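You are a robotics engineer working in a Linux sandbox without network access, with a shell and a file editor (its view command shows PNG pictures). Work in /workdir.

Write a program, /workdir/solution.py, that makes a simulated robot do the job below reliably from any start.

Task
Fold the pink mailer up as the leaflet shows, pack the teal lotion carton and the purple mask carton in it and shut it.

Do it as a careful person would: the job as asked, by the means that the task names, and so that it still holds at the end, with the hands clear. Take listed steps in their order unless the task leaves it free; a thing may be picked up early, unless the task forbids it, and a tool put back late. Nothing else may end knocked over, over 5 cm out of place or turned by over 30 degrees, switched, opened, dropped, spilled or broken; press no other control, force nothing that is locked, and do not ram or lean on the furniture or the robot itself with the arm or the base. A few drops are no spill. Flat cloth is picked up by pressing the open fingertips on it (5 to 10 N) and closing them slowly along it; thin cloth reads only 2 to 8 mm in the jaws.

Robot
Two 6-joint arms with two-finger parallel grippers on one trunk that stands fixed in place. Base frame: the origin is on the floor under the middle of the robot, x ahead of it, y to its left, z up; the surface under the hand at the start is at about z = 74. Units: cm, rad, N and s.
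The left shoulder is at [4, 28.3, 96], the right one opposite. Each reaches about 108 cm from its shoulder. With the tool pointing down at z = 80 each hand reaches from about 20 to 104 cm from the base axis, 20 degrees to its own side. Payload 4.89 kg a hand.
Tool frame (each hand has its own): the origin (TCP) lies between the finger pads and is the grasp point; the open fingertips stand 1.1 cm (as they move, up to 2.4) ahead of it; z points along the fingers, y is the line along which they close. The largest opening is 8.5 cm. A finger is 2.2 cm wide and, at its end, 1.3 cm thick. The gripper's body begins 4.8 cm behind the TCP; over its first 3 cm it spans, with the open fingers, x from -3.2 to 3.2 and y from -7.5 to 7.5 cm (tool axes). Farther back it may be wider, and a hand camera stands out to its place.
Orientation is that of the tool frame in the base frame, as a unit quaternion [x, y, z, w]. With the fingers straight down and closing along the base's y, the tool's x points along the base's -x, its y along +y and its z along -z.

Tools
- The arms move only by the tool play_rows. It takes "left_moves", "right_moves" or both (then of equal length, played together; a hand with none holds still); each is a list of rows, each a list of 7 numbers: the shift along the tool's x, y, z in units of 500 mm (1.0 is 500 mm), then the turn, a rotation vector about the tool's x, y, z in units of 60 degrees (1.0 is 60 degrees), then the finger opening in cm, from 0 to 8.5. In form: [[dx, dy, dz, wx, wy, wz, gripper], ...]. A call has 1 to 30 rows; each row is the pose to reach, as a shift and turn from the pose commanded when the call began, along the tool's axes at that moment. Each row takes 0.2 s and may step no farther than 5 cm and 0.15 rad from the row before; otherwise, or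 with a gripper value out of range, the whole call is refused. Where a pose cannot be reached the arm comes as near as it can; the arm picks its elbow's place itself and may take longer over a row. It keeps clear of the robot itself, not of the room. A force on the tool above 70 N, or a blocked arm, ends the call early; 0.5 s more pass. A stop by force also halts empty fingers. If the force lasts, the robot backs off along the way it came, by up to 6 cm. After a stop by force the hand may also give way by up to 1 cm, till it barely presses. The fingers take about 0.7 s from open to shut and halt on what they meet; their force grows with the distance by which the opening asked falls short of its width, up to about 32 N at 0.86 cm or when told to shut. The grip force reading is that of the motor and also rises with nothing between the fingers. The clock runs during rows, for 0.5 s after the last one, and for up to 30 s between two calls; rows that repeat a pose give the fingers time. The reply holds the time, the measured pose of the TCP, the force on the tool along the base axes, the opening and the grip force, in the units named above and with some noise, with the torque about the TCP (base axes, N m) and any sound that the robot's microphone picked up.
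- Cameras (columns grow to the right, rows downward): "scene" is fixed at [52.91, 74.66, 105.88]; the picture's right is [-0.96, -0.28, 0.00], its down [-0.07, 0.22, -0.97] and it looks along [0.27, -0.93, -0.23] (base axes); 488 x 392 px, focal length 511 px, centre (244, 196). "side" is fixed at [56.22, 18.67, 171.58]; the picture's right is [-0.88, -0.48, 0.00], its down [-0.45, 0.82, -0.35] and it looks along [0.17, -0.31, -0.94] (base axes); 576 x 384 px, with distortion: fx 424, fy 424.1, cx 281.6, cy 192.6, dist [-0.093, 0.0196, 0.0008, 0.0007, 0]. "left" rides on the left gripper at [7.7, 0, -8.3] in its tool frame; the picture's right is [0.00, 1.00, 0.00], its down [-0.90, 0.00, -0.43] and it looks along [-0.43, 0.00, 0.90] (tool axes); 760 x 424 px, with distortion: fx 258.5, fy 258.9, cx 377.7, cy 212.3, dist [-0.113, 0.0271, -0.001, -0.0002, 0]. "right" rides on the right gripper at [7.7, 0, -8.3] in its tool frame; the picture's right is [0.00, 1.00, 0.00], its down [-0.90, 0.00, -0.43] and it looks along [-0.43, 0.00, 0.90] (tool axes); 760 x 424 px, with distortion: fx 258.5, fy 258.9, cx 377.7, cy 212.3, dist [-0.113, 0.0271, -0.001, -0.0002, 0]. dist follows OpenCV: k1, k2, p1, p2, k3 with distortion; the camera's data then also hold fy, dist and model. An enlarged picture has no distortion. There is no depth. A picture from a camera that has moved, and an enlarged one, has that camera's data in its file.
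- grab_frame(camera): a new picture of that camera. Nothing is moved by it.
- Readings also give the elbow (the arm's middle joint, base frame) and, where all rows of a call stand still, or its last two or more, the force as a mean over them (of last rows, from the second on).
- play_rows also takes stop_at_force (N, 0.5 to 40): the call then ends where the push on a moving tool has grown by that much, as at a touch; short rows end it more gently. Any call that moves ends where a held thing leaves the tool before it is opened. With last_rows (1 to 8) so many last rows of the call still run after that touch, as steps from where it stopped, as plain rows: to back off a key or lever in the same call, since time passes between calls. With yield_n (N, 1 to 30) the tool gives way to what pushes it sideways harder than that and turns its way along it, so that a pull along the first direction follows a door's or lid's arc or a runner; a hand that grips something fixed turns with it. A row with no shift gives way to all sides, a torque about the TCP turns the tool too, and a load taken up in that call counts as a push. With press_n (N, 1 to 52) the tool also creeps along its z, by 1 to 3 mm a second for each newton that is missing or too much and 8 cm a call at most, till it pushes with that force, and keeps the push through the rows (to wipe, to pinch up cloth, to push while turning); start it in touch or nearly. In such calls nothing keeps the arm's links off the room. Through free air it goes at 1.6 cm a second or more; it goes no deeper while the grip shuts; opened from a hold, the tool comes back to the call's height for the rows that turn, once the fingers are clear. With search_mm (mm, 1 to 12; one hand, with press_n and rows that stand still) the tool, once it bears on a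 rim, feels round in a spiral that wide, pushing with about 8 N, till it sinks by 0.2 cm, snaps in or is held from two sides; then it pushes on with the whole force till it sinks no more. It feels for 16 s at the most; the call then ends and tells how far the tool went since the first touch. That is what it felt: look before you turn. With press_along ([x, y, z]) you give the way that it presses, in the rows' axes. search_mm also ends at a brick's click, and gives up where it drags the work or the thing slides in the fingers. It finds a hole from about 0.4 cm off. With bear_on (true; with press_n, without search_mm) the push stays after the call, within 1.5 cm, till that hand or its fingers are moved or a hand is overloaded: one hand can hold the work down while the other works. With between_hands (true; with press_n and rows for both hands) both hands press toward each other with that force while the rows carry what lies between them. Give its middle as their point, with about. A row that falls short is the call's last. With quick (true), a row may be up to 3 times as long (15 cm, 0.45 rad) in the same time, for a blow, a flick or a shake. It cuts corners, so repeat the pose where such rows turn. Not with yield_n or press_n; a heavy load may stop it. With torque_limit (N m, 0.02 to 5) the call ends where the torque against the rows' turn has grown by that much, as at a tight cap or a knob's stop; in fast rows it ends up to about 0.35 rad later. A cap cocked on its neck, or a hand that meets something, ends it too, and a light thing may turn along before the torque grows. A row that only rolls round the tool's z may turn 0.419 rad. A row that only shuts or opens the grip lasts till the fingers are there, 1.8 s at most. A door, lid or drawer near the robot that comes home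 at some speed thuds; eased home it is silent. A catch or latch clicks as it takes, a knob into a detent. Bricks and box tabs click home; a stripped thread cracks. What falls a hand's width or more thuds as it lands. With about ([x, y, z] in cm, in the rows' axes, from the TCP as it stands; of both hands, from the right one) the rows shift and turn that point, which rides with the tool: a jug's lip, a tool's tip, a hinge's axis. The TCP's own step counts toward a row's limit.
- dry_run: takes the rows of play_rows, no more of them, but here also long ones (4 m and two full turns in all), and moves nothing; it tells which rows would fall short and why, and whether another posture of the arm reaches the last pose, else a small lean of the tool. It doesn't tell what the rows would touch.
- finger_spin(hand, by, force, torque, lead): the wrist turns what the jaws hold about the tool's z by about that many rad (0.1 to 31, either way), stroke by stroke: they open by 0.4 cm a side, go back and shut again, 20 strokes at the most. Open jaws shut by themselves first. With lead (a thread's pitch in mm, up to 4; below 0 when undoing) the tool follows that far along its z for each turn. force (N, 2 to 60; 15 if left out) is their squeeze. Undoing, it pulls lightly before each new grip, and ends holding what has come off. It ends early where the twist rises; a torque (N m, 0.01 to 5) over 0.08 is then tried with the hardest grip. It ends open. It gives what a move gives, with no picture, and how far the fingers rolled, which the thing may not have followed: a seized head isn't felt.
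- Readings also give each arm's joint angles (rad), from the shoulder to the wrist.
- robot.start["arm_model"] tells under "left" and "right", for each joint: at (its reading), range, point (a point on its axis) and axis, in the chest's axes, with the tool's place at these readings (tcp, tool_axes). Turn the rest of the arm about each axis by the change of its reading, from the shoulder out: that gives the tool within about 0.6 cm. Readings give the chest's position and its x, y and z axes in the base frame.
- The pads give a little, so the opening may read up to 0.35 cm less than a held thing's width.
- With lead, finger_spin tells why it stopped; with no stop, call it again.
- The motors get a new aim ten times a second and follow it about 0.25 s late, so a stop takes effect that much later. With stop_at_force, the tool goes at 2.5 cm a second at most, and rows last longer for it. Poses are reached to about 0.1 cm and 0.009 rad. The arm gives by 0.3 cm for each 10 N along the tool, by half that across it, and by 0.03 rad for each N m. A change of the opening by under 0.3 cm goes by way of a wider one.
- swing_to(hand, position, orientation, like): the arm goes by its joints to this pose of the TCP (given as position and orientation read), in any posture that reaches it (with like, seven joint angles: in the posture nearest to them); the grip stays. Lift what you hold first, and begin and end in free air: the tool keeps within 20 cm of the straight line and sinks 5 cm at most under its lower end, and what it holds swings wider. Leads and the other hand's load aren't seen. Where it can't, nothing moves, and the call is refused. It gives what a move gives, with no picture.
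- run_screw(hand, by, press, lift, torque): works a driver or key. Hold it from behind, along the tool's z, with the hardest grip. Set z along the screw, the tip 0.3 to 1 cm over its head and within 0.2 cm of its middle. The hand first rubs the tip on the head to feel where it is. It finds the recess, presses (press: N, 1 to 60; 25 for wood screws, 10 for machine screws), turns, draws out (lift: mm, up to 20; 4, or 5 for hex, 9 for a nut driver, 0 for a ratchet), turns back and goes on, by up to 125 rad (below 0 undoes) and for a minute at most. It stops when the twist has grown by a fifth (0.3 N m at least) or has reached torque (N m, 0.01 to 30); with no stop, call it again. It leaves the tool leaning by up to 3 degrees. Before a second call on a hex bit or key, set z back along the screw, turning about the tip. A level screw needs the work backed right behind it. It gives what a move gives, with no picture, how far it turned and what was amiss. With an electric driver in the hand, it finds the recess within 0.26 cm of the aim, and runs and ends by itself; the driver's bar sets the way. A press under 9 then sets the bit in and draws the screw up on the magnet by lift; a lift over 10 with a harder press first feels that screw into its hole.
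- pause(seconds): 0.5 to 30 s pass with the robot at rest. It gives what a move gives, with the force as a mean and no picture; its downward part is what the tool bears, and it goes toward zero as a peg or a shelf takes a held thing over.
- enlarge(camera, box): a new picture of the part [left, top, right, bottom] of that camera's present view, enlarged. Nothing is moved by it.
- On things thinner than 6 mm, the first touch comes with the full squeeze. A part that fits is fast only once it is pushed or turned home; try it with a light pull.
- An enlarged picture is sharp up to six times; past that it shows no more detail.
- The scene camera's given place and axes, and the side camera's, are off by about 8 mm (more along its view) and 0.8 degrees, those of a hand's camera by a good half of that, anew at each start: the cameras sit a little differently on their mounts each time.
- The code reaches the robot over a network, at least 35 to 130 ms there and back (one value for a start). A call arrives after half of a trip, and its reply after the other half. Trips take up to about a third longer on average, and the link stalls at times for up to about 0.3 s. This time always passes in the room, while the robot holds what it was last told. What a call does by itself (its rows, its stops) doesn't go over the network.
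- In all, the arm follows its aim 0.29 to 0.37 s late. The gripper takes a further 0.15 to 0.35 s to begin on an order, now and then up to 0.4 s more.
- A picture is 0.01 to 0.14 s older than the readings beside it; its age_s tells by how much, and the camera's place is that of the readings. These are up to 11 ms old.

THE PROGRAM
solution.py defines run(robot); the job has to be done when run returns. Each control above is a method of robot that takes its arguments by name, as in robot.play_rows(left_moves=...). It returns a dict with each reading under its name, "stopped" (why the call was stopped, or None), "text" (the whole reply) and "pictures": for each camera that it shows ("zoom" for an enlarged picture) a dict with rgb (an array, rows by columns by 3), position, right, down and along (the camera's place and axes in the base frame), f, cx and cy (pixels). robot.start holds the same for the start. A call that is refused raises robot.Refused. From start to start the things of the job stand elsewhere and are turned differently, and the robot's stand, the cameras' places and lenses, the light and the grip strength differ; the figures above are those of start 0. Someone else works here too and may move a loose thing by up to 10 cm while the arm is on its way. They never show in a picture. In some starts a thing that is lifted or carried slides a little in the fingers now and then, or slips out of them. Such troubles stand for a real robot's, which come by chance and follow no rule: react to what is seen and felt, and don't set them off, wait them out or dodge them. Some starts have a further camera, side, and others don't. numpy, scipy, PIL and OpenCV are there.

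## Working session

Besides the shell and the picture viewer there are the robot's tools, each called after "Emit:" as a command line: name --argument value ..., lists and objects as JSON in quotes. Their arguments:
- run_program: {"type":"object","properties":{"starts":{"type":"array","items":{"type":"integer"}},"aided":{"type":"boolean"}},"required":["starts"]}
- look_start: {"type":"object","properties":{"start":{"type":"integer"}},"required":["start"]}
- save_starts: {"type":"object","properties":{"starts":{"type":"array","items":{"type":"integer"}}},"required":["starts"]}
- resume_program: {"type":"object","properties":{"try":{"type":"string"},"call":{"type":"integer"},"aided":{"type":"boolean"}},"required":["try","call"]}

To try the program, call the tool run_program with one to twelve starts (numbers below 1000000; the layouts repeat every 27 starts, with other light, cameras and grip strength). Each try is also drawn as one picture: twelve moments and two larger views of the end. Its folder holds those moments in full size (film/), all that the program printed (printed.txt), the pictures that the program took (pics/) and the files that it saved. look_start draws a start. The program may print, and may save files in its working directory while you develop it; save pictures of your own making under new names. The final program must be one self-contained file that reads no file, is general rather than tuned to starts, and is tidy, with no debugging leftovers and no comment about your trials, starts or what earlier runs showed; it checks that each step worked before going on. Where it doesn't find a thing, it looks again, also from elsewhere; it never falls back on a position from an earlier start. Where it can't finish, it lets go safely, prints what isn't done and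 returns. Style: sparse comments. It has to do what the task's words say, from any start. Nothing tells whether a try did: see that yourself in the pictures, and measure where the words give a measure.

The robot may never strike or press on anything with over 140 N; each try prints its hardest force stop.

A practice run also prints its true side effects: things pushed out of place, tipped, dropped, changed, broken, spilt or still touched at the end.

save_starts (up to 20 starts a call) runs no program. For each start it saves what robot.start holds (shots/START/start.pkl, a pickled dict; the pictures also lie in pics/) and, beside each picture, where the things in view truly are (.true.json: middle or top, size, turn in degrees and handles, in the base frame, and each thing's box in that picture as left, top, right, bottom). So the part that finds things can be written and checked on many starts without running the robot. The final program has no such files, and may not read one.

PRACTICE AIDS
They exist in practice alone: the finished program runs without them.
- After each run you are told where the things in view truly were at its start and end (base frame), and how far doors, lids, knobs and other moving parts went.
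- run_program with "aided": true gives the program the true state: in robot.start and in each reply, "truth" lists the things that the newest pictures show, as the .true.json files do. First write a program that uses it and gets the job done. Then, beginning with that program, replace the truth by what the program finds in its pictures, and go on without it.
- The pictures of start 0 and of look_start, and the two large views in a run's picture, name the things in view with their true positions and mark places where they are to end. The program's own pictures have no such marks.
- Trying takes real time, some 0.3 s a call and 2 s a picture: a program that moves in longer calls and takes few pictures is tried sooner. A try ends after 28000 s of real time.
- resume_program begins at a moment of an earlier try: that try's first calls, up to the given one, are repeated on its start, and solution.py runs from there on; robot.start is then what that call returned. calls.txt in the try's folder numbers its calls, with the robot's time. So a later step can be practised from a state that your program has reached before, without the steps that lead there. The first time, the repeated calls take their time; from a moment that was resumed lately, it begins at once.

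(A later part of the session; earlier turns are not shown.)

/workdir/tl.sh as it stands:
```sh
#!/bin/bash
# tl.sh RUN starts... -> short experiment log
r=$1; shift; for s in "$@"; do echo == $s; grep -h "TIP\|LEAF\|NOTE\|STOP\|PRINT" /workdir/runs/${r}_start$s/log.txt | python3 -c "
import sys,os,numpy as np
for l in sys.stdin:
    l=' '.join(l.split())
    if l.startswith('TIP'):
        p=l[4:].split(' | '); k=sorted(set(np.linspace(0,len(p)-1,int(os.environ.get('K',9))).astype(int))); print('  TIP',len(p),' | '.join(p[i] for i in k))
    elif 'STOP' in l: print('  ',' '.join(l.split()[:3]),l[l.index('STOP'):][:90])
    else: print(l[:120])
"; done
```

```bash
cd /workdir; K=6 ./tl.sh 058 0 4 13 14 17 18 23 | cut -c1-420
```

```text
== 0
LEAF True [0.89] [100.23 -0.57] -88.6 [-4.2 3.5]
NOTE draw front 10.3
LEAF True [1.01] [93.00 -0.42] -89.5 [-4.4 3.8]
NOTE draw front 3.2
LEAF True [0.94] [89.59 -0.26] -87.3 [-2.9 5.3]
NOTE draw front 2.1
LEAF True [0.96] [88.99 0.01] -85.8 [-2.9 5.2]
NOTE draw front 1.5
LEAF True [0.97] [87.49 -0.08] -85.9 [-2.9 5.3]
NOTE draw front -0.0
== 4
LEAF True [0.84] [92.62 -15.94] -88.8 [-5.5 3.2]
NOTE draw left inner 4.3
   #14 t28 slide:1103 STOP stopped in row 9 (right hand): the force on the tool passed its limit at 70 N (the re
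== 13
LEAF True [0.86] [97.28 9.89] -90.0 [14.9 5.1]
NOTE draw front 16.3
LEAF True [0.91] [85.87 5.82] -101.0 [14.9 5.3]
NOTE draw front 4.3
LEAF True [0.91] [82.24 5.50] -101.9 [14.9 5.3]
NOTE draw front 0.6
LEAF True [0.91] [81.31 5.39] -102.2 [14.9 5.4]
NOTE draw front -0.2
   #43 t84 take_wall:955 STOP stopped in row 2 (left hand): the held thing left the tool; the commanded pose is now
LEAF True [0.9] [91.92 4.56] -103.1 [15. 5.4]
NOTE held left t 94 [2. 0. 0.4] skew 34 [-7.9 23.9 -0.1]
   #51 t98 set_stop:983 STOP stopped in row 6 (right hand): the force on the tool changed by as much as was asked;
  TIP 3 t2 0.74 A17,7 g0.32 M0.1 B14,4 | t6 1.50 A33,14 g0.59 M0.1 B29,7 | t10 2.34 A43,18 g1.34 M0.2 B39,9
LEAF True [0.87] [89.06 6.32] -103.4 [15.1 5.4]
NOTE held left t 110 [2.2 0. 0.5] skew 33 [-7.8 24. -0.1]
   #65 t121 set_stop:983 STOP stopped in row 5 (right hand): the force on the tool changed by as much as was asked;
  TIP 3 t2 0.85 A15,3 g0.31 M0.1 B12,5 | t6 1.77 A32,7 g0.59 M0.2 B28,8 | t10 2.83 A41,8 g1.73 M0.4 B38,9
LEAF True [0.85] [86.12 8.74] -104.2 [15. 5.5]
NOTE held left t 134 [-4.4 0. 0.4] skew 32 [-7.8 24. -0.1]
   #79 t145 set_stop:983 STOP stopped in row 5 (right hand): the force on the tool changed by as much as was asked;
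  TIP 3 t2 1.38 A13,2 g0.32 M0.1 B11,3 | t6 2.44 A32,7 g0.74 M0.3 B28,7 | t10 3.68 A41,8 g2.18 M0.4 B38,9
LEAF True [0.84] [82.73 12.01] -104.5 [15. 5.4]
NOTE held left t 157 [-4.8 0. 0.4] skew 32 [-7.9 24.1 -0.1]
   #93 t168 set_stop:983 STOP stopped in row 5 (right hand): the force on the tool changed by as much as was asked;
  TIP 3 t2 1.02 A15,3 g0.29 M0.2 B12,3 | t6 2.06 A32,6 g0.59 M0.2 B28,8 | t10 3.40 A41,7 g2.24 M0.6 B38,9
LEAF True [0.82] [79.49 14.98] -105.2 [15.1 5.6]
NOTE held left t 180 [-5.2 0. 0.5] skew 31 [-7.7 24.1 -0.1]
   #107 t190 set_stop:983 STOP stopped in row 6 (right hand): the force on the tool changed by as much as was asked;
  TIP 3 t2 0.89 A15,2 g0.29 M0.2 B13,3 | t6 1.96 A33,5 g0.61 M0.2 B29,7 | t10 3.13 A41,6 g2.01 M0.5 B37,9
LEAF True [0.83] [76.29 17.68] -106.4 [15. 5.9]
NOTE held left t 202 [-5.5 0.1 0.4] skew 29 [-7.6 24. -0.1]
   #121 t213 set_stop:983 STOP stopped in row 6 (right hand): the force on the tool changed by as much as was asked;
  TIP 3 t2 1.08 A15,2 g0.28 M0.2 B12,4 | t6 2.12 A32,4 g0.62 M0.2 B28,8 | t10 3.36 A41,5 g2.06 M0.4 B38,8
== 14
LEAF True [0.8] [99.31 12.44] -98.5 [2.3 3.7]
NOTE draw right inner 1.6
LEAF True [0.97] [97.42 12.46] -98.0 [2.2 4.5]
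NOTE draw right inner 1.3
LEAF True [0.98] [95.66 12.33] -97.1 [2. 5.]
NOTE draw right inner 0.1
LEAF True [0.97] [94.78 12.14] -96.4 [1.9 5.2]
NOTE draw right inner -1.8
== 17
LEAF True [0.87] [95.20 -0.26] -102.6 [-12.7 7.8]
NOTE draw front 13.1
LEAF True [0.9] [85.38 0.63] -99.6 [-12.7 7.7]
NOTE draw front 2.8
LEAF True [0.89] [81.90 1.28] -98.0 [-12.6 7.7]
NOTE draw front -1.1
   #34 t68 take_wall:955 STOP stopped in row 5 (right hand): the held thing left the tool; the commanded pose is no
LEAF True [0.8] [87.50 2.02] -97.8 [-12.5 7.7]
NOTE held right t 76 [ 1.2 -0.1 0.5] skew -21 [ 5.3 23.5 -0.1]
   #42 t80 set_stop:983 STOP stopped in row 7 (left hand): the force on the tool changed by as much as was asked; 
  TIP 12 t2 0.57 A17,3 g0.30 M-0.1 B14,5 | t11 1.52 A46,9 g0.50 M-0.0 B42,10 | t29 1.87 A49,9 g0.65 M-0.1 B48,11 | t75 2.32 A49,8 g0.71 M0.0 B48,11 | t129 2.78 A49,8 g0.71 M0.0 B49,11 | t209 3.64 A50,6 g0.71 M-0.1 B49,11
LEAF True [0.8] [84.34 1.40] -97.2 [-12.7 6. ]
NOTE held right t 292 [ 0.9 -0. 0.6] skew -21 [ 5.4 25.4 -0.1]
   #74 t304 set_stop:983 STOP stopped in row 6 (left hand): the force on the tool changed by as much as was asked; 
   #93 t377 strain:992 STOP stopped in row 1 (left hand): the held thing left the tool; the commanded pose is now
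  TIP 10 t2 0.78 A15,-0 g0.31 M-0.1 B12,4 | t6 1.45 A35,0 g0.31 M-0.2 B30,8 | t15 2.09 A49,-1 g0.31 M-0.3 B45,10 | t27 4.46 A49,1 g0.31 M-0.3 B45,13 | t45 4.87 A49,1 g0.38 M-0.3 B47,13 | t75 11.62 A0,0 g0.28 M0.0 B-0,0
LEAF True [0.78] [83.45 -0.94] -100.6 None
NOTE held right t 382 [ 5. -0. 0.4] skew -23 None
LEAF True [0.87] [83.45 -0.99] -100.5 [-12.8 -0.3]
== 18
LEAF True [0.89] [98.67 -3.22] -87.8 [16.3 2.4]
NOTE draw left inner 9.6
LEAF True [0.93] [89.41 -2.91] -86.4 [15.9 2.4]
NOTE draw left inner 0.4
LEAF True [0.88] [87.79 -2.66] -86.7 [16.5 2.6]
NOTE draw left inner -1.2
LEAF True [0.83] [87.89 -2.92] -86.8 [16.9 3.1]
NOTE held left t 74 [-2. -0.1 0.4] skew 18 [-0.8 35.1 -0.1]
   #41 t79 set_stop:983 STOP stopped in row 5 (right hand): the force on the tool changed by as much as was asked;
  TIP 13 t2 0.84 A17,0 g0.34 M0.1 B15,3 | t10 1.80 A46,0 g0.34 M0.1 B42,8 | t22 2.10 A49,-1 g0.39 M0.2 B48,10 | t79 2.50 A50,-0 g0.34 M0.2 B47,10 | t133 2.68 A49,-0 g0.34 M0.3 B47,11 | t213 2.86 A49,-1 g0.44 M0.3 B49,11
   #67 t293 watch:1012 STOP stopped in row 4 (right hand): the held thing left the tool; the commanded pose is no
LEAF True [0.83] [86.10 -1.69] -85.5 [16.5 2.5]
NOTE held left t 296 [-2.2 -0.2 1. ] skew 18 [-1. 35.6 -0.1]
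   #76 t306 set_stop:983 STOP stopped in row 5 (right hand): the force on the tool changed by as much as was asked;
  TIP 13 t2 0.48 A17,1 g0.31 M0.1 B14,5 | t11 1.42 A46,1 g0.52 M0.1 B41,10 | t23 1.67 A49,0 g0.59 M0.1 B47,10 | t80 1.91 A50,0 g0.59 M0.2 B48,11 | t134 1.97 A50,1 g0.64 M0.2 B49,11 | t214 2.04 A50,0 g0.64 M0.2 B49,11
   #102 t522 watch:1012 STOP stopped in row 4 (right hand): the held thing left the tool; the commanded pose is no
LEAF True [0.83] [84.23 -0.51] -82.7 [16.3 2.5]
NOTE held left t 524 [-1. -0.2 1.4] skew 20 [-1.2 35.6 -0.1]
   #111 t534 set_stop:983 STOP stopped in row 5 (right hand): the force on the tool changed by as much as was asked;
  TIP 13 t2 0.74 A16,1 g0.33 M0.0 B14,4 | t10 1.69 A46,1 g0.46 M0.1 B41,10 | t22 1.93 A50,-0 g0.56 M0.1 B47,11 | t79 2.07 A50,-0 g0.59 M0.2 B49,12 | t132 2.12 A50,0 g0.57 M0.2 B49,11 | t213 2.17 A50,0 g0.57 M0.2 B49,12
   #137 t749 watch:1012 STOP stopped in row 4 (right hand): the held thing left the tool; the commanded pose is no
LEAF True [0.81] [82.52 0.93] -81.8 [16.5 2.6]
NOTE held left t 751 [-1.2 -0.2 1.1] skew 19 [-1.1 35.5 -0.1]
   #146 t761 set_stop:983 STOP stopped in row 5 (right hand): the force on the tool changed by as much as was asked;
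  TIP 13 t2 0.57 A17,1 g0.30 M0.1 B14,5 | t10 1.43 A46,1 g0.30 M0.1 B41,10 | t22 1.65 A50,0 g0.35 M0.2 B47,11 | t79 1.84 A50,0 g0.38 M0.1 B48,11 | t133 1.95 A50,1 g0.43 M0.2 B48,12 | t213 2.04 A50,0 g0.46 M0.3 B49,12
   #172 t976 watch:1012 STOP stopped in row 4 (right hand): the held thing left the tool; the commanded pose is no
== 23
LEAF True [0.78] [101.78 8.01] -90.1 [-2.3 1.4]
NOTE draw front 18.7
LEAF True [0.8] [83.68 7.15] -88.9 [-7.6 0.3]
NOTE draw front 0.1
   #23 t47 slide:1102 STOP stopped in row 5 (left hand): the force on the tool passed its limit at 70 N (the rea
```

```bash
cd /workdir; ls dev; head -30 dev/x?.py | grep -v "^$" | cut -c1-160 | head -150
```

```text
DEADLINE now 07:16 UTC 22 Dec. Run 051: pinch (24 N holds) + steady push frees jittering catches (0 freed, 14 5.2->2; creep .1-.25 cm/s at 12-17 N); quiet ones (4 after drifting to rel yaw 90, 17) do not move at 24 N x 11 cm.
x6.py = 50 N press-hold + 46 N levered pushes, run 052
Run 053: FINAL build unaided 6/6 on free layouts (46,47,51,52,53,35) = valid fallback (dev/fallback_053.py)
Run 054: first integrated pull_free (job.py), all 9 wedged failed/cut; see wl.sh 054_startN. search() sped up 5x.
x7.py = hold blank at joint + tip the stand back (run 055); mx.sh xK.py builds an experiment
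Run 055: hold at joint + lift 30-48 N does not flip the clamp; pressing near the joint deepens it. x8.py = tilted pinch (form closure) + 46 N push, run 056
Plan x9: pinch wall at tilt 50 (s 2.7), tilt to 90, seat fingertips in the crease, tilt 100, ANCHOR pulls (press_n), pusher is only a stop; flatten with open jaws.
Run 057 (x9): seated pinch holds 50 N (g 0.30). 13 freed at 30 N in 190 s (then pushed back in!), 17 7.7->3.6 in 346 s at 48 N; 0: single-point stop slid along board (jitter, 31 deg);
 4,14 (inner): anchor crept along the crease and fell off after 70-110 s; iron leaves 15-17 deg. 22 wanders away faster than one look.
aid.py
core.py
dbg.py
e1.py
e2.py
e3.py
e4.py
e5.py
e6.py
e7.py
e8.py
e9.py
fallback_053.py
job.py
job_v44.py
job_v47.py
job_v53.py
job_v54.py
kin.py
lib0.py
main.py
p1.py
s1.py
s2.py
see.py
see_v53.py
steps.py
steps_old.py
x1.py
x2.py
x3.py
x4.py
x5.py
x6.py
x7.py
x8.py
x9.py
==> dev/x1.py <==
_fb=Job.free_blank
def _fb2(self):
    c=self.catch(); _fb(self)
    if c: raise SystemExit('freed')
Job.free_blank=_fb2
==> dev/x2.py <==
def run(robot):
    job=Job(robot); a=job.arms
    def dry(h,*way):
        rows=a.rows({h:way},60,.8)[h]
        return robot.dry_run(**{h+'_moves':[as_row(a.aim[h],r) for r in rows]})['text'].replace('\n',' ')[:420]
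    job.spot=Place([60.6,7,74]); job.stand_by()
    f=Place([62.4,8,74],-90,1)
    p=lambda x,y,z,l=20,r=90: tip(f.at(x,y,z),f.tool(-90,l,r),3.4)
    a.go('right',p(17,-1,12))
    _print(dry('right',p(8,-1,8.3),p(4,-1,8.3),p(2,-1,8.3),p(0,-1,8.3)))
    _print(dry('right',p(8,-1,8.3),p(4,-1,8.3),p(2,-1,8.3),p(0,-1,8.3,10)))
    _print(dry('right',p(0,-1,8.3,20,0)))
    _print(a.move({'right':[p(0,-1,8.3)]}),a.last['text'][:900])
==> dev/x3.py <==
HOOKS = [(14.7, 6.5, 45, 65), (14.7, -6.6, -45, 65), (12.2, 12.1, 5, 55), (18.5, 6, 90, 22), (18.5, -6, -90, 22), (14.1, 17.2, 0, 22),
         (8.8, 21.5, 35, 55), (22.6, 3, 0, 22), (22.6, -3, 0, 22), (5, -12.4, -90, 22), (12.6, -11.2, -61, 22)]
def options(self, want):
    blank, board, (along, depth) = place_of(self.mailer), place_of(self.leaflet), self.catch()
    catch, out = board.at(along, 0, 0), []
    for frame in (blank.on(1), blank.on(-1)):
        for x, y, a, cone in HOOKS:
            B, n = frame.at(x, y, 0), frame.dir(cos(a), sin(a), 0)
            if B[0] < self.edge + 1.5 or board.local(B)[1] > -5: continue
            for s in np.arange(-20, 20.1, 2):
                A = board.at(s, 0, 0); u = unit(A - B)
                off = np.degrees(np.arccos([u @ n, u @ board.dir(0, 1, 0)]))
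                if off[0] < cone and off[1] < 33 and np.linalg.norm(A - B) > 9:
                    d = np.cross(u, catch - B)[2]
                    out.append((want(d) - .1 * off[1] - 2 * off[0] / cone + .3 * min(np.linalg.norm(A - B), 20), d, B, n, s, u))
    return sorted(out, key=lambda o: -o[0])
def tug(self, want):
    arms = self.arms
    for _, d, B, n, s, u in options(self, want)[:14:2]:
        side = -1 if (B + place_of(self.leaflet).at(s, 0, 0))[1] > 0 else 1
        pusher, hand = HAND[side], HAND[-side]
        stop = next((p for p in (shifted(self.on_board(self.leaflet, s, side), -k * u) for k in (.5, 3, 6)) if arms.reaches(pusher, shifted(p, 8 * UP - 3 * u), 
        f = Place(B, np.degrees(np.arctan2(u[1], u[0])) - 90, -side)
        hook = against(f.at(0, 1, 0), UP, f.tool(-70, 24))
        if stop and arms.reaches(hand, shifted(hook, 9 * UP), hook): break
    else:
        raise SystemExit('no option')
    _log(f'  TUG d={d:.1f} B={B} n={n} s={s} u={u} pusher={pusher}')
    arms.go(pusher, shifted(stop, 9 * UP - 3 * u), shifted(stop, -2 * u), stop)
==> dev/x4.py <==
def _corner(self, side):
    firm = Plan.distance(~Plan.cover(MAILER, self.mailer)) > 1.7
    return vec(*Plan.grid[firm][np.argmin((Plan.x + .6 * side * Plan.y)[firm])], self.top + CARD / 2)
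def _look(self):
    self.locate()
    return self.see_leaflet(self.views) or self.see_leaflet(self.tour(SURVEY[:1]))
def _wiggle(self):
    arms = self.arms
    side = 1 if self.leaflet['y'] > 0 else -1
    hand, holder = HAND[side], HAND[-side]
    for _ in range(4):
        blank = place_of(self.mailer)
        draw = max(_corner(self, side)[0] - self.edge + 7.5, self.leaflet['x'] - 89)
        _log('  NOTE draw', draw)
        if draw < 1.5: break
        self.slide(Place(blank.origin - vec(1.1 * draw, 0, 0), blank.yaw))
        _look(self)
        if not self.catch(): raise SystemExit('FREE by dragging')
    along, depth = self.catch()
    board, P = place_of(self.leaflet), _corner(self, side)
    catch = board.at(along, 0, 0) * [1, 1, 0] + [0, 0, P[2]]
    R = self.spot.on(side).tool(-22, 81, -22)
    pinch = (*tip(P + 1.4 * R[:, 2], R)[:2], 5)
    way = shifted(backed(pinch, 6), 14 * UP), backed(pinch, 6)
    _log('  NOTE pinch', P, 'catch', catch, arms.reaches(hand, *way, pinch, swung(pinch, catch, UP, 14), swung(pinch, catch, UP, -14)))
    arms.go(hand, *way)
    arms.ease(hand, pinch)
    self.pinch(hand)
    R = self.spot.on(-side).tool(-90 + 12, 78, 12)
==> dev/x5.py <==
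def _corner(self, side):
    firm = Plan.distance(~Plan.cover(MAILER, self.mailer)) > 1.8
    return vec(*Plan.grid[firm][np.argmin((Plan.x + .3 * side * Plan.y)[firm])], self.top + CARD / 2)
def _look(self):
    self.locate()
    return self.see_leaflet(self.views) or self.see_leaflet(self.tour(SURVEY[:1]))
def _tr(self):
    m = _truth(self.arms.last).get('pink mailer')
    return f"{m['centre'][0]},{m['centre'][1]},{m['yaw']:.0f}" if m else ''
def _wiggle(self):
    arms = self.arms
    side = 1 if self.leaflet['y'] > self.mailer['y'] else -1
    hand, pusher = HAND[side], HAND[-side]
    for _ in range(4):
        blank = place_of(self.mailer)
        draw = _corner(self, side)[0] - self.edge + 2.8
        _log('  NOTE draw', round(draw, 1))
        if draw < .8: break
        try: self.slide(Place(blank.origin - vec(1.15 * draw, 0, 0), blank.yaw))
        except Trouble: self.retreat()
        _look(self)
        if not self.catch(): raise SystemExit('FREE by dragging')
    P = _corner(self, side)
    for toward, lean in ((-22, 84), (-22, 76), (-15, 70), (-40, 70)):
        R = self.spot.on(side).tool(toward, lean, toward)
        pinch = (*tip(P + 1.4 * R[:, 2], R)[:2], 5)
        way = shifted(backed(pinch, 5), 14 * UP), backed(pinch, 5)
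        if arms.reaches(hand, *way, pinch): break
    _log('  NOTE pinch', P, toward, lean)
==> dev/x6.py <==
def _look(self):
    self.locate()
    return self.see_leaflet(self.views) or self.see_leaflet(self.tour(SURVEY[:1]))
def _tr(self):
    m = _truth(self.arms.last).get('pink mailer')
    return f"{m['centre'][0]},{m['centre'][1]},{m['yaw']:.0f}" if m else ''
def _levers(self, anchors):
    board, (along, _) = place_of(self.leaflet), self.catch()
    for a in anchors:
        for s in range(-19, 20, 2):
            line = (board.at(s, 0, 0) - a) * [1, 1, 0]
            if unit(line) @ board.dir(0, 1, 0) > cos(22) and np.linalg.norm(line) > 18:
                yield np.cross(board.at(along, 0, 0) - a, unit(line))[2], a, s, unit(line)
def _heave(self, want):
    arms, blank = self.arms, place_of(self.mailer)
    anchors = [p for p in (blank.at(x, y, CARD) for x, y in PRESS_POINTS) if p[0] > self.edge + 2.5]
    for d, a, s, u in sorted(_levers(self, anchors), key=lambda o: abs(o[0] - want))[:12]:
        side = 1 if place_of(self.leaflet).at(s, 0, 0)[1] < 0 else -1
        pusher, hand = HAND[side], HAND[-side]
        pose, hold = self.on_board(self.leaflet, s, side), against(a, UP, self.spot.on(-side).tool(-20, 25))
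        if arms.reaches(pusher, shifted(pose, 8 * UP), shifted(pose, 2 * u)) and arms.reaches(hand, hold): break
    else: raise SystemExit('no option')
    arms.go(hand, shifted(hold, 10 * UP), shifted(hold, 1 * UP), settle=1)
    arms.bear(hand, 50)
    arms.go(pusher, shifted(pose, -5 * u + 10 * UP), shifted(pose, -1.5 * u), step=3)
    out, x = [], []
    for k in range(9):
        why = arms.move({pusher: [arms.aim[pusher]]}, settle=9, press_n=20 if k < 1 else 46, press_along=[float(v) for v in u @ pose[1]], bear_on=True)
        x.append((arms.pose(pusher)[0] - pose[0]) @ u)
==> dev/x7.py <==
def _look(self):
    self.locate()
    return self.see_leaflet(self.views) or self.see_leaflet(self.tour(SURVEY[:1]))
def _tr(self):
    T = _truth(self.arms.last); m = T.get('pink mailer')
    return (f"{m['centre'][0]} " if m else '') + ' '.join(f"{s}{T[k]['now']:.0f}" for k, s in _SH.items() if k in T and abs(T[k]['now']) > 2.5)
def _tipit(self, e, limit, far):
    arms = self.arms
    board, (along, depth) = place_of(self.leaflet), self.catch()
```

```bash
cd /workdir; cat dev/see.py
```

```text
def mirrored(half):
    return half + [(-x, y) for x, y in half[::-1]]


def mailer_panels():
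    """Name: (parent, point on the crease, way out from it, outline in the flat blank)."""
    panels = {
        'base': (None, None, None, mirrored([(8.82, -5.15), (8.82, 5.15)])),
        'front': ('base', (0, -5.15), (0, -1), mirrored([(8.6, -5.15), (8.6, -11.27), (1.2, -11.27), (.4, -10.4)])),
        'back': ('base', (0, 5.15), (0, 1), mirrored([(8.6, 5.15), (8.6, 11.3)])),
        'lid': ('back', (0, 11.24), (0, 1), mirrored([(7.8, 11.24), (7.8, 21.25)])),
        'flap': ('lid', (0, 21.2), (0, 1), mirrored([(7.35, 21.2), (7.3, 24.9), (7., 25.7), (6.4, 26.25), (5.5, 26.5)]))}
    ear = [(8.49, 5.5), (12.9, 5.5), (13.3, 5.9), (13.3, 9.5), (10.8, 10.9), (8.49, 11.1)]
    wing = [(7.7, 11.45), (9.1, 11.75), (10.4, 12.6), (11.7, 13.95), (12.95, 15.7), (12.95, 18.65), (7.7, 20.55)]
    for side, name in HAND.items():
        for part, parent, outline in (
                ('front ear', 'front', [(x, -y) for x, y in ear]), ('back ear', 'back', ear), ('wing', 'lid', wing),
                ('outer', 'base', [(8.82, -5.27), (15, -5.27), (15, 5.27), (8.82, 5.27)]),
                ('top', name + ' outer', [(14.92, -4.92), (15.6, -4.92), (15.6, 4.92), (14.92, 4.92)]),
                ('inner', name + ' top', [(15.6, -4.92), (21.47, -4.62), (21.47, 4.62), (15.6, 4.92)])):
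            panels[f'{name} {part}'] = parent, (side * outline[0][0], 0), (side, 0), [(side * x, y) for x, y in outline]
    return panels


PANELS = mailer_panels()


class Shape:
    """Flat faces whose place follows from a state: x, y, z, yaw, pitch, roll and crease angles."""

    def __init__(self, colour, thickness=0.):
        self.colour, self.thickness = colour, thickness
        faces = self.faces({})
        self.first = np.cumsum([0] + [len(f) for f in faces[:-1]])
        marks = [(k, first + i, first + (i + 1) % len(face), t)
                 for k, (face, first) in enumerate(zip(faces, self.first)) for i in range(len(face))
                 for t in np.linspace(0, 1, int(np.linalg.norm(face[(i + 1) % len(face)] - face[i]) / .45) + 1, endpoint=False)]
        self.face, self.start, self.end, self.part = (np.array(column) for column in zip(*marks))

    def corners(self, state):
        R = rz(state['yaw']) @ rotv(np.radians([state.get('roll', 0), state.get('pitch', 0), 0]))
        return np.vstack(self.faces(state)) @ R.T + vec(state['x'], state['y'], state['z'])

    def rim(self, state):
        corners = self.corners(state)
        return corners[self.start] + self.part[:, None] * (corners[self.end] - corners[self.start])

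    def skin(self, state, view):
        """Shift from each rim point to the surface that the camera sees, and the rim's direction."""
        corners = self.corners(state)
        a, b, c = (corners[self.first + i] for i in range(3))
        normals = np.cross(b - a, c - a)
        normals *= (np.sign(((view.position - a) * normals).sum(1)) / np.linalg.norm(normals, axis=1))[:, None]
        return normals[self.face] * self.thickness / 2, corners[self.end] - corners[self.start]

    def silhouette(self, pixels, size, scale=1):
        mask = np.zeros([n * scale for n in size], np.uint8)
        fixed = np.round(((np.clip(pixels, -999, 1999) + .5) * scale - .5) * 8).astype(np.int32)
        for k in range(len(self.first)):
            cv2.fillPoly(mask, [fixed[self.face == k]], 1, shift=3)
        return mask


class Mailer(Shape):
    def frames(self, state):
        frames = {}
        for name, (parent, point, way, _) in PANELS.items():
            R, t = frames[parent] if parent else (np.eye(3), UP * CARD / 2)
            if state.get(name):
                fold, pivot = rotv(vec(way[1], -way[0], 0) * np.radians(state[name])), vec(*point, 0)
                R, t = R @ fold, R @ (pivot - fold @ pivot) + t
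            frames[name] = R, t
        return frames

    def faces(self, state):
        return [np.array(PANELS[name][3]) @ R[:, :2].T + t for name, (R, t) in self.frames(state).items()]

    def point(self, state, panel, x, y):
        """Where a point of the flat blank has gone."""
        R, t = self.frames(state)[panel]
        return place_of(state).at(*(R @ vec(x, y, 0) + t))


class Carton(Shape):
    def __init__(self, name, colour, lean, *size):
        self.name, self.lean, self.size, self.width = name, lean, vec(*size), size[1]
        super().__init__(colour)

    def faces(self, state):
        ring = np.array([(1, 1, 0), (-1, 1, 0), (-1, -1, 0), (1, -1, 0)]) * self.size / 2
        low, high = ring, ring + UP * self.size[2]
        return [high] + [np.array([low[i - 1], low[i], high[i], high[i - 1]]) for i in range(4)]


class Leaflet(Shape):
    """The three largest drawings on the sloping board; its origin is the middle of the lower edge."""
    width, depth, slope = 42, 18, 61
    drawings = ([(4.3, 1), (15.7, 1), (15.7, 7.8), (4.3, 7.8)],
                [(-15.3, 6.4), (-12.3, 8.5), (-5.2, 5.8), (-5.2, 3.2), (-8.1, 1.1), (-15.3, 3.8)],
                [(.2, 14.6), (2.8, 16.7), (9.2, 14.5), (9.2, 12.2), (6.6, 10.2), (.2, 12.6)])

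    def faces(self, state):
        return [np.array(outline) @ [[1, 0, 0], [0, cos(self.slope), sin(self.slope)]] + .4 * UP for outline in self.drawings]


MAILER, LEAFLET = Mailer('pink', CARD), Leaflet('pink')
TEAL = Carton('teal lotion carton', 'teal', 10, 9, 5, 1.8)
PURPLE = Carton('purple mask carton', 'purple', 0, 11, 3.4, 1.9)


def place_of(state):
    return Place([state['x'], state['y'], state['z']], state['yaw'])


def state_of(place):
    return dict(zip('xyz', map(float, place.origin)), yaw=place.yaw)


def ramp(x, low, high):
    return np.clip((x - low) / (high - low), 0, 1).astype(np.float32)


def filled(mask):
    return cv2.morphologyEx(mask, cv2.MORPH_CLOSE, np.ones((5, 5)))


def sample(image, pixels, outside=0.):
    flat = pixels.reshape(-1, pixels.shape[-2], 2).astype(np.float32)
    return np.vstack([cv2.remap(image, rows, None, cv2.INTER_LINEAR, borderValue=outside)
                      for rows in np.array_split(flat, len(flat) // 30000 + 1)]).reshape(pixels.shape[:-1])


class Camera:
    def __init__(self):
        self.mount, self.white = np.zeros(6), None


class View:
    def __init__(self, picture, camera):
        self.camera, self.position = camera, vec(*picture['position'])
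        self.axes = np.array([picture['right'], picture['down'], picture['along']], float).T
        self.lens = picture['f'], picture.get('fy', picture['f']), picture['cx'], picture['cy'], *picture.get('dist', [0] * 5)
        rgb = cv2.GaussianBlur(picture['rgb'].astype(np.float32), (0, 0), .6)
        if camera.white is None:
            tint = np.log((rgb + 8) / (rgb[..., 1:2] + 8))
            grey = (np.abs(tint).max(2) < .22) & (rgb[..., 1] > np.median(rgb[..., 1]))
            camera.white = np.median(rgb[grey], axis=0)
        r, g, b = cv2.split(rgb / camera.white)
        self.light, self.red, self.blue = (r + g + b) / 3, np.log((r + .05) / (g + .05)), np.log((b + .05) / (g + .05))
        dark = cv2.morphologyEx((np.maximum(np.maximum(r, g), b) < .3).astype(np.uint8), cv2.MORPH_OPEN, np.ones((7, 7)))
        dark &= (np.abs(self.red) < .3) & (np.abs(self.blue) < .3)
        self.hidden = cv2.dilate(cv2.morphologyEx(dark, cv2.MORPH_CLOSE, np.ones((15, 15))), np.ones((5, 5))).astype(np.float32)
        self.colours = {
            'pink': (ramp(self.red, .1, .2) * ramp(self.red, .95, .8) * ramp(self.blue, .34, .24), r - g),
            'teal': (filled(ramp(self.red, -.25, -.55) * ramp(np.abs(self.blue), .4, .3)), (g - r) / (self.light + .6)),
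            'purple': (filled(ramp(self.blue - .3 * np.abs(self.red), .1, .24) * ramp(self.red, -.16, -.06) * ramp(self.red, .9, .7)),
                       (b - g) / (self.light + .6))}

    def project(self, points):
        fx, fy, cx, cy, k1, k2, p1, p2, k3 = self.lens
        mount = self.camera.mount
        axes, origin = self.axes @ rotv(mount[3:]), self.position + self.axes @ mount[:3]
        x, y, z = np.moveaxis((points - origin.astype(points.dtype)) @ axes.astype(points.dtype), -1, 0)
        z = np.maximum(z, .35 * np.hypot(x, y) + 1e-3)
        x, y = x / z, y / z
        r = x * x + y * y
        k = 1 + r * (k1 + r * (k2 + r * k3)) + 2 * (p1 * y + p2 * x)
        return np.stack([fx * (x * k + p2 * r) + cx, fy * (y * k + p1 * r) + cy], -1)

    def votes(self, colour):
        return (2 * self.colours[colour][0] - 1) * (1 - self.hidden)


def border(shape, state, view):
    """Rim points on the outline of the shape in this view, with their pixels and outward normals."""
    skin, along = shape.skin(state, view)
    rim = shape.rim(state) + skin
    pixels = view.project(rim)
    normals = (view.project(rim + .01 * along) - pixels) @ [[0, 1], [-1, 0]]
    normals /= np.linalg.norm(normals, axis=1)[:, None] + 1e-9
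    mask = shape.silhouette(pixels, view.hidden.shape, 3)

    def covered(by):
        return sample(mask, (pixels + by * normals)[None] * 3 + 1, 1)[0] > 0

    normals[covered(.9)] *= -1
    keep = np.flatnonzero(covered(-2.5) & ~covered(.9) & ~covered(3.5) & (shape.part > 0))
    return keep, skin[keep], pixels[keep], normals[keep]


def edges(shape, state, view, reach):
    """Where the colour really ends, along the normals of the shape's outline."""
    keep, skin, pixels, normals = border(shape, state, view)
    if not len(keep):
        return keep, skin, pixels, normals, 0
    steps = np.arange(-reach - 3, reach + 3.1, .5)
    zoom = np.maximum(1, 28 / np.linalg.norm(shape.rim(state)[keep] - view.position, axis=1))[:, None]
    lines = pixels[:, None] + steps[:, None] * (normals * zoom)[:, None]
    member, level = (sample(image, lines) for image in view.colours[shape.colour])
    hidden = sample(view.hidden, lines, 1)
    fall = level[:, 4:-8] - level[:, 8:-4]
    fits = (member[:, 1:-11] > .5) & (member[:, 11:-1] < .5) & (hidden[:, 1:-11] + hidden[:, 11:-1] == 0)
    best = np.argmax(fall * fits * (1 - .5 * np.abs(steps[6:-6]) / reach), axis=1)
    near = np.abs(np.arange(fall.shape[1]) - best[:, None]) <= 3
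    weights = np.maximum(fall - .4 * (fall * near).max(1)[:, None], 0) * near + 1e-9
    found = pixels + normals * zoom * (weights @ steps[6:-6] / weights.sum(1))[:, None]
    good = fits[np.arange(len(best)), best]
    return keep[good], skin[good], found[good], (normals / zoom)[good], (hidden[:, np.abs(steps) < 3].max(1) == 0).sum()


def fit(shape, views, guess, spread, calibrate=False, reaches=(12, 8, 6, 4, 3, 3)):
    """Refine the entries of the state named in spread; also gives the share of the outline that matches."""
    names, cameras = list(spread), list({id(v.camera): v.camera for v in views}.values()) if calibrate else []
    sigma = np.r_[[spread[n] for n in names], np.tile([.5, .5, .5, .01, .01, .01], len(cameras))]
    prior = np.r_[[guess.get(n, 0) for n in names], np.zeros(6 * len(cameras))]
    now = np.zeros(len(sigma))

    def state_at(scaled):
        values = prior + scaled * sigma
        for camera, mount in zip(cameras, values[len(names):].reshape(-1, 6)):
            camera.mount = mount
        return {**guess, **dict(zip(names, map(float, values)))}

    def misses(scaled):
        rim = shape.rim(state_at(scaled))
        return np.concatenate([((view.project(rim[keep] + skin) - found) * normals).sum(1)
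                               for view, (keep, skin, found, normals, _) in zip(views, seen)])

    for reach in reaches:
        seen = [edges(shape, state_at(now), view, reach) for view in views]
        miss = misses(now)
        slopes = np.column_stack([(misses(now + 1e-3 * e) - miss) / 1e-3 for e in np.eye(len(now))])
        step = np.zeros(len(now))
        for _ in range(4):
            weights = .2 / (1 + ((miss + slopes @ step) / (reach / 5)) ** 2)
            step = -np.linalg.solve(slopes.T * weights @ slopes + np.eye(len(now)), slopes.T @ (weights * miss) + now)
        now += step
    matched = (np.abs(misses(now)) < 1.5).sum()
    return state_at(now), matched / max(sum(s[-1] for s in seen), 40)


def probes(shape, state, view):
    """Pairs of points just inside and just outside the shape's outline, from its origin and in its own axes."""
    keep, _, _, normals = border(shape, state, view)
    pick = slice(None, None, len(keep) // 70 + 1)
    ray = shape.rim(state)[keep[pick]] - view.position
    ray /= np.linalg.norm(ray, axis=1)[:, None]
    out = normals[pick] @ view.axes[:, :2].T
    out -= ray * (out[:, 2] / np.minimum(ray[:, 2], -.3))[:, None]
    out = 1.2 * out / np.linalg.norm(out, axis=1)[:, None] @ rz(state['yaw'])
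    rim = shape.rim({**state, 'x': 0, 'y': 0, 'yaw': 0})[keep[pick]]
    return np.stack([rim - out, rim + out], 1).astype(np.float32)


def search(shape, views, state, xs, ys, yaws):
    """Coarse place of a shape: its colour just inside the outline and none just outside."""
    poses = np.stack(np.meshgrid(xs, ys, yaws), -1).reshape(-1, 3, 1).astype(np.float32)
    tests = [(view, probes(shape, state, view), cv2.GaussianBlur(view.votes(shape.colour), (0, 0), 2)) for view in views]
    for stride, kept in ((len(views) + 1, 1000), (1, 1)):
        x, y, yaw = poses.transpose(1, 0, 2)
        score, c, s = np.zeros(len(poses)), cos(yaw), sin(yaw)
        for view, pairs, votes in tests:
            u, v, z = pairs[::stride].reshape(-1, 3).T
            if len(u):
                seen = sample(votes, view.project(np.stack([x + c * u - s * v, y + s * u + c * v, 0 * x + z], -1)))
                score += (seen[:, ::2] - seen[:, 1::2]).mean(1)
        poses = poses[np.argsort(-score)[:kept]]
    return {**state, **dict(zip(('x', 'y', 'yaw'), map(float, poses.ravel())))}


def agreement(shape, views, state):
    """Area in square cm by which the shape's colour outweighs other colours within its outline."""
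    rim, total = shape.rim(state), 0.
    for view in views:
        mask = shape.silhouette(view.project(rim), view.hidden.shape)
        total += view.votes(shape.colour)[mask > 0].sum() * (np.linalg.norm(rim.mean(0) - view.position) / view.lens[0]) ** 2
    return total


def table_edge(views, top):
    """The table's near edge: a step in colour that runs across the robot's front in every view."""
    xs = np.arange(40, 85, .1)
    grid = np.stack(np.meshgrid(xs, np.arange(-45, 45, .5), top), -1)[:, :, 0]
    score = np.zeros(len(xs) - 8)
    for view in views:
        pixels = view.project(grid)
        masked = sample(np.maximum(view.hidden, view.colours['pink'][0]), pixels, 1) > .3
        planes = np.stack([sample(p, pixels) for p in (np.log(view.light + .05), 2 * view.red, 2 * view.blue)], -1)
        steps = np.ma.array(np.linalg.norm(planes[:, 8:] - planes[:, :-8], axis=2), mask=masked[:, 8:] | masked[:, :-8])
        score += np.log(np.where(steps.count(0) > 50, np.ma.median(steps, 0).filled(0), 0) + .03)
    score = np.maximum(score - np.median(score), 0)
    near = np.abs(xs[4:-4] - xs[4:-4][score.argmax()]) < .9
    weights = np.maximum(score - .6 * score.max(), 0) * near
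    return float(xs[4:-4] @ weights / weights.sum()) if score.max() > .5 * len(views) else None


class Plan:
    """Map of the table in half-centimetre cells."""
    grid = np.stack(np.meshgrid(np.arange(40, 115, .5), np.arange(-75, 75, .5)), -1)
    x, y = grid[..., 0], grid[..., 1]

    @classmethod
    def cells(cls, points):
        return (points[..., :2] - cls.grid[0, 0]) * 2

    @classmethod
    def cover(cls, shape, state):
        return shape.silhouette(cls.cells(shape.rim(state)), cls.x.shape) > 0

    @classmethod
    def local(cls, place):
        return np.moveaxis((cls.grid - place.origin[:2]) @ place.axes[:2, :2], -1, 0)

    @staticmethod
    def distance(mask):
        return cv2.distanceTransform((~mask).astype(np.uint8), cv2.DIST_L2, 5) / 2

    @classmethod
    def clutter(cls, views, top, known):
        """Cells that no view shows as bare table, apart from the known things."""
        bare = cls.distance(known) < 2
        for view in views:
            plain = (np.abs(view.red) < .16) & (np.abs(view.blue) < .16) & (view.light > .5)
            bare |= sample(plain.astype(np.float32), view.project(np.dstack([cls.grid, 0 * cls.x + top]))) > .5
        return cv2.morphologyEx((~bare).astype(np.uint8), cv2.MORPH_OPEN, np.ones((3, 3))) > 0
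```

View /workdir/runs/058_start18/film.png

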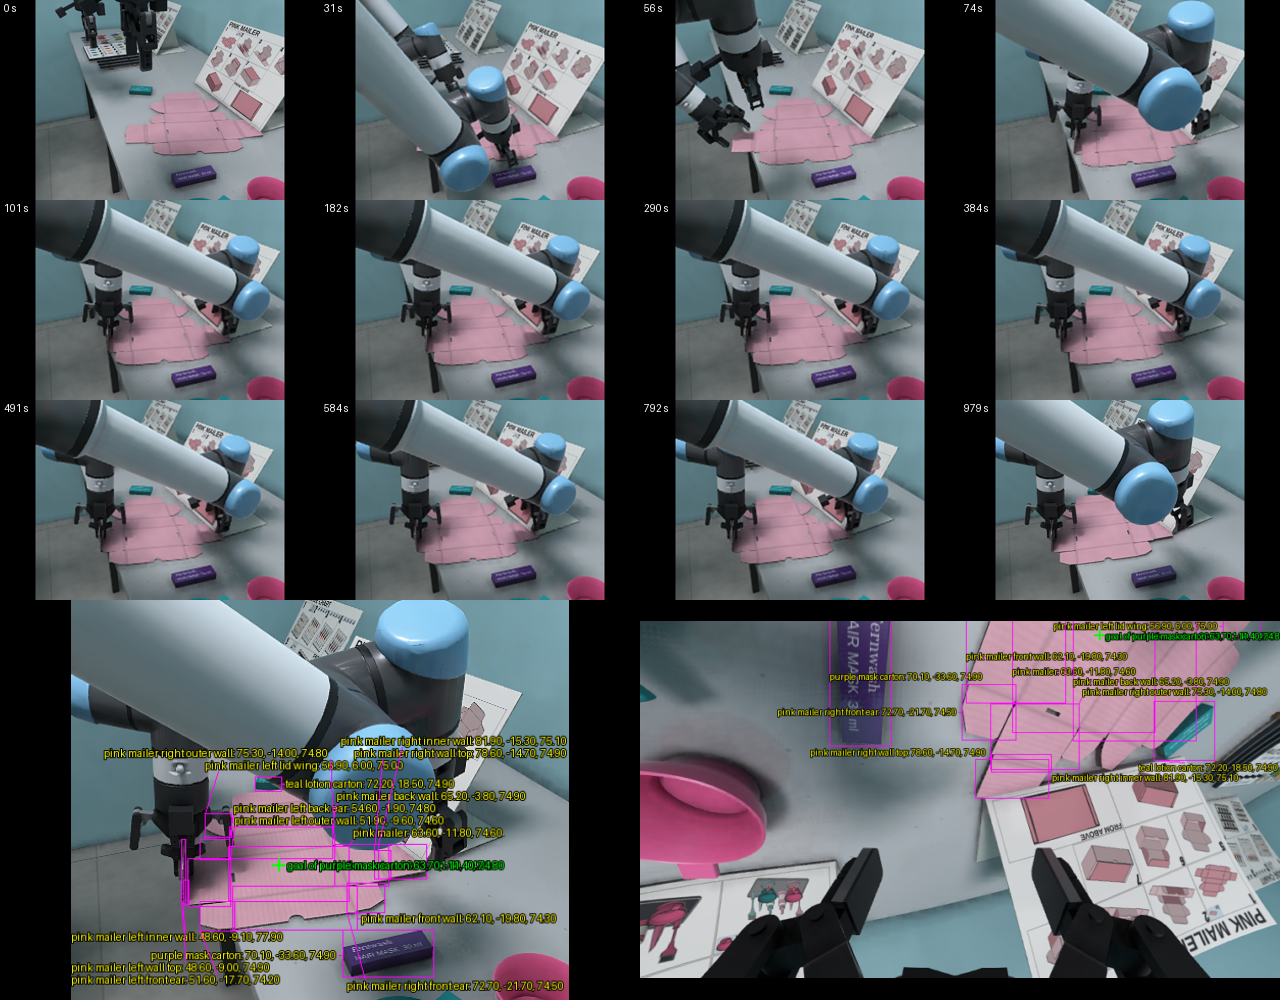

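```bash
cd /workdir; ls runs/058_start18/film runs/058_start18/pics; ls shots | head -40; cat shots/18/*true.json 2>/dev/null | head -5 | cut -c1-1500; ls shots/18 shots/18/pics
```

```text
runs/058_start18/film:
00_0s.png
01_31s.png
02_56s.png
03_74s.png
04_101s.png
05_182s.png
06_290s.png
07_384s.png
08_491s.png
09_584s.png
10_792s.png
11_979s.png

runs/058_start18/pics:
000_left.json
000_left.png
000_right.json
000_right.png
000_scene.json
000_scene.png
000_side.json
000_side.png
002_left.json
002_left.png
003_right.json
003_right.png
006_left.json
006_left.png
007_right.json
007_right.png
010_left.json
010_left.png
011_right.json
011_right.png
021_left.json
021_left.png
022_right.json
022_right.png
033_left.json
033_left.png
034_right.json
034_right.png
049_left.json
049_left.png
050_right.json
050_right.png
092_left.json
092_left.png
093_right.json
093_right.png
136_left.json
136_left.png
137_right.json
137_right.png
176_left.json
176_left.png
177_right.json
177_right.png
215_left.json
215_left.png
216_right.json
216_right.png
0
1
10
11
12
13
14
15
16
17
18
19
2
20
21
22
23
24
25
26
3
4
5
6
7
8
9
shots/18:
pics
start.pkl

shots/18/pics:
000_left.json
000_left.png
000_left.true.json
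000_right.json
000_right.png
000_right.true.json
000_scene.json
000_scene.png
000_scene.true.json
000_side.json
000_side.png
000_side.true.json
```

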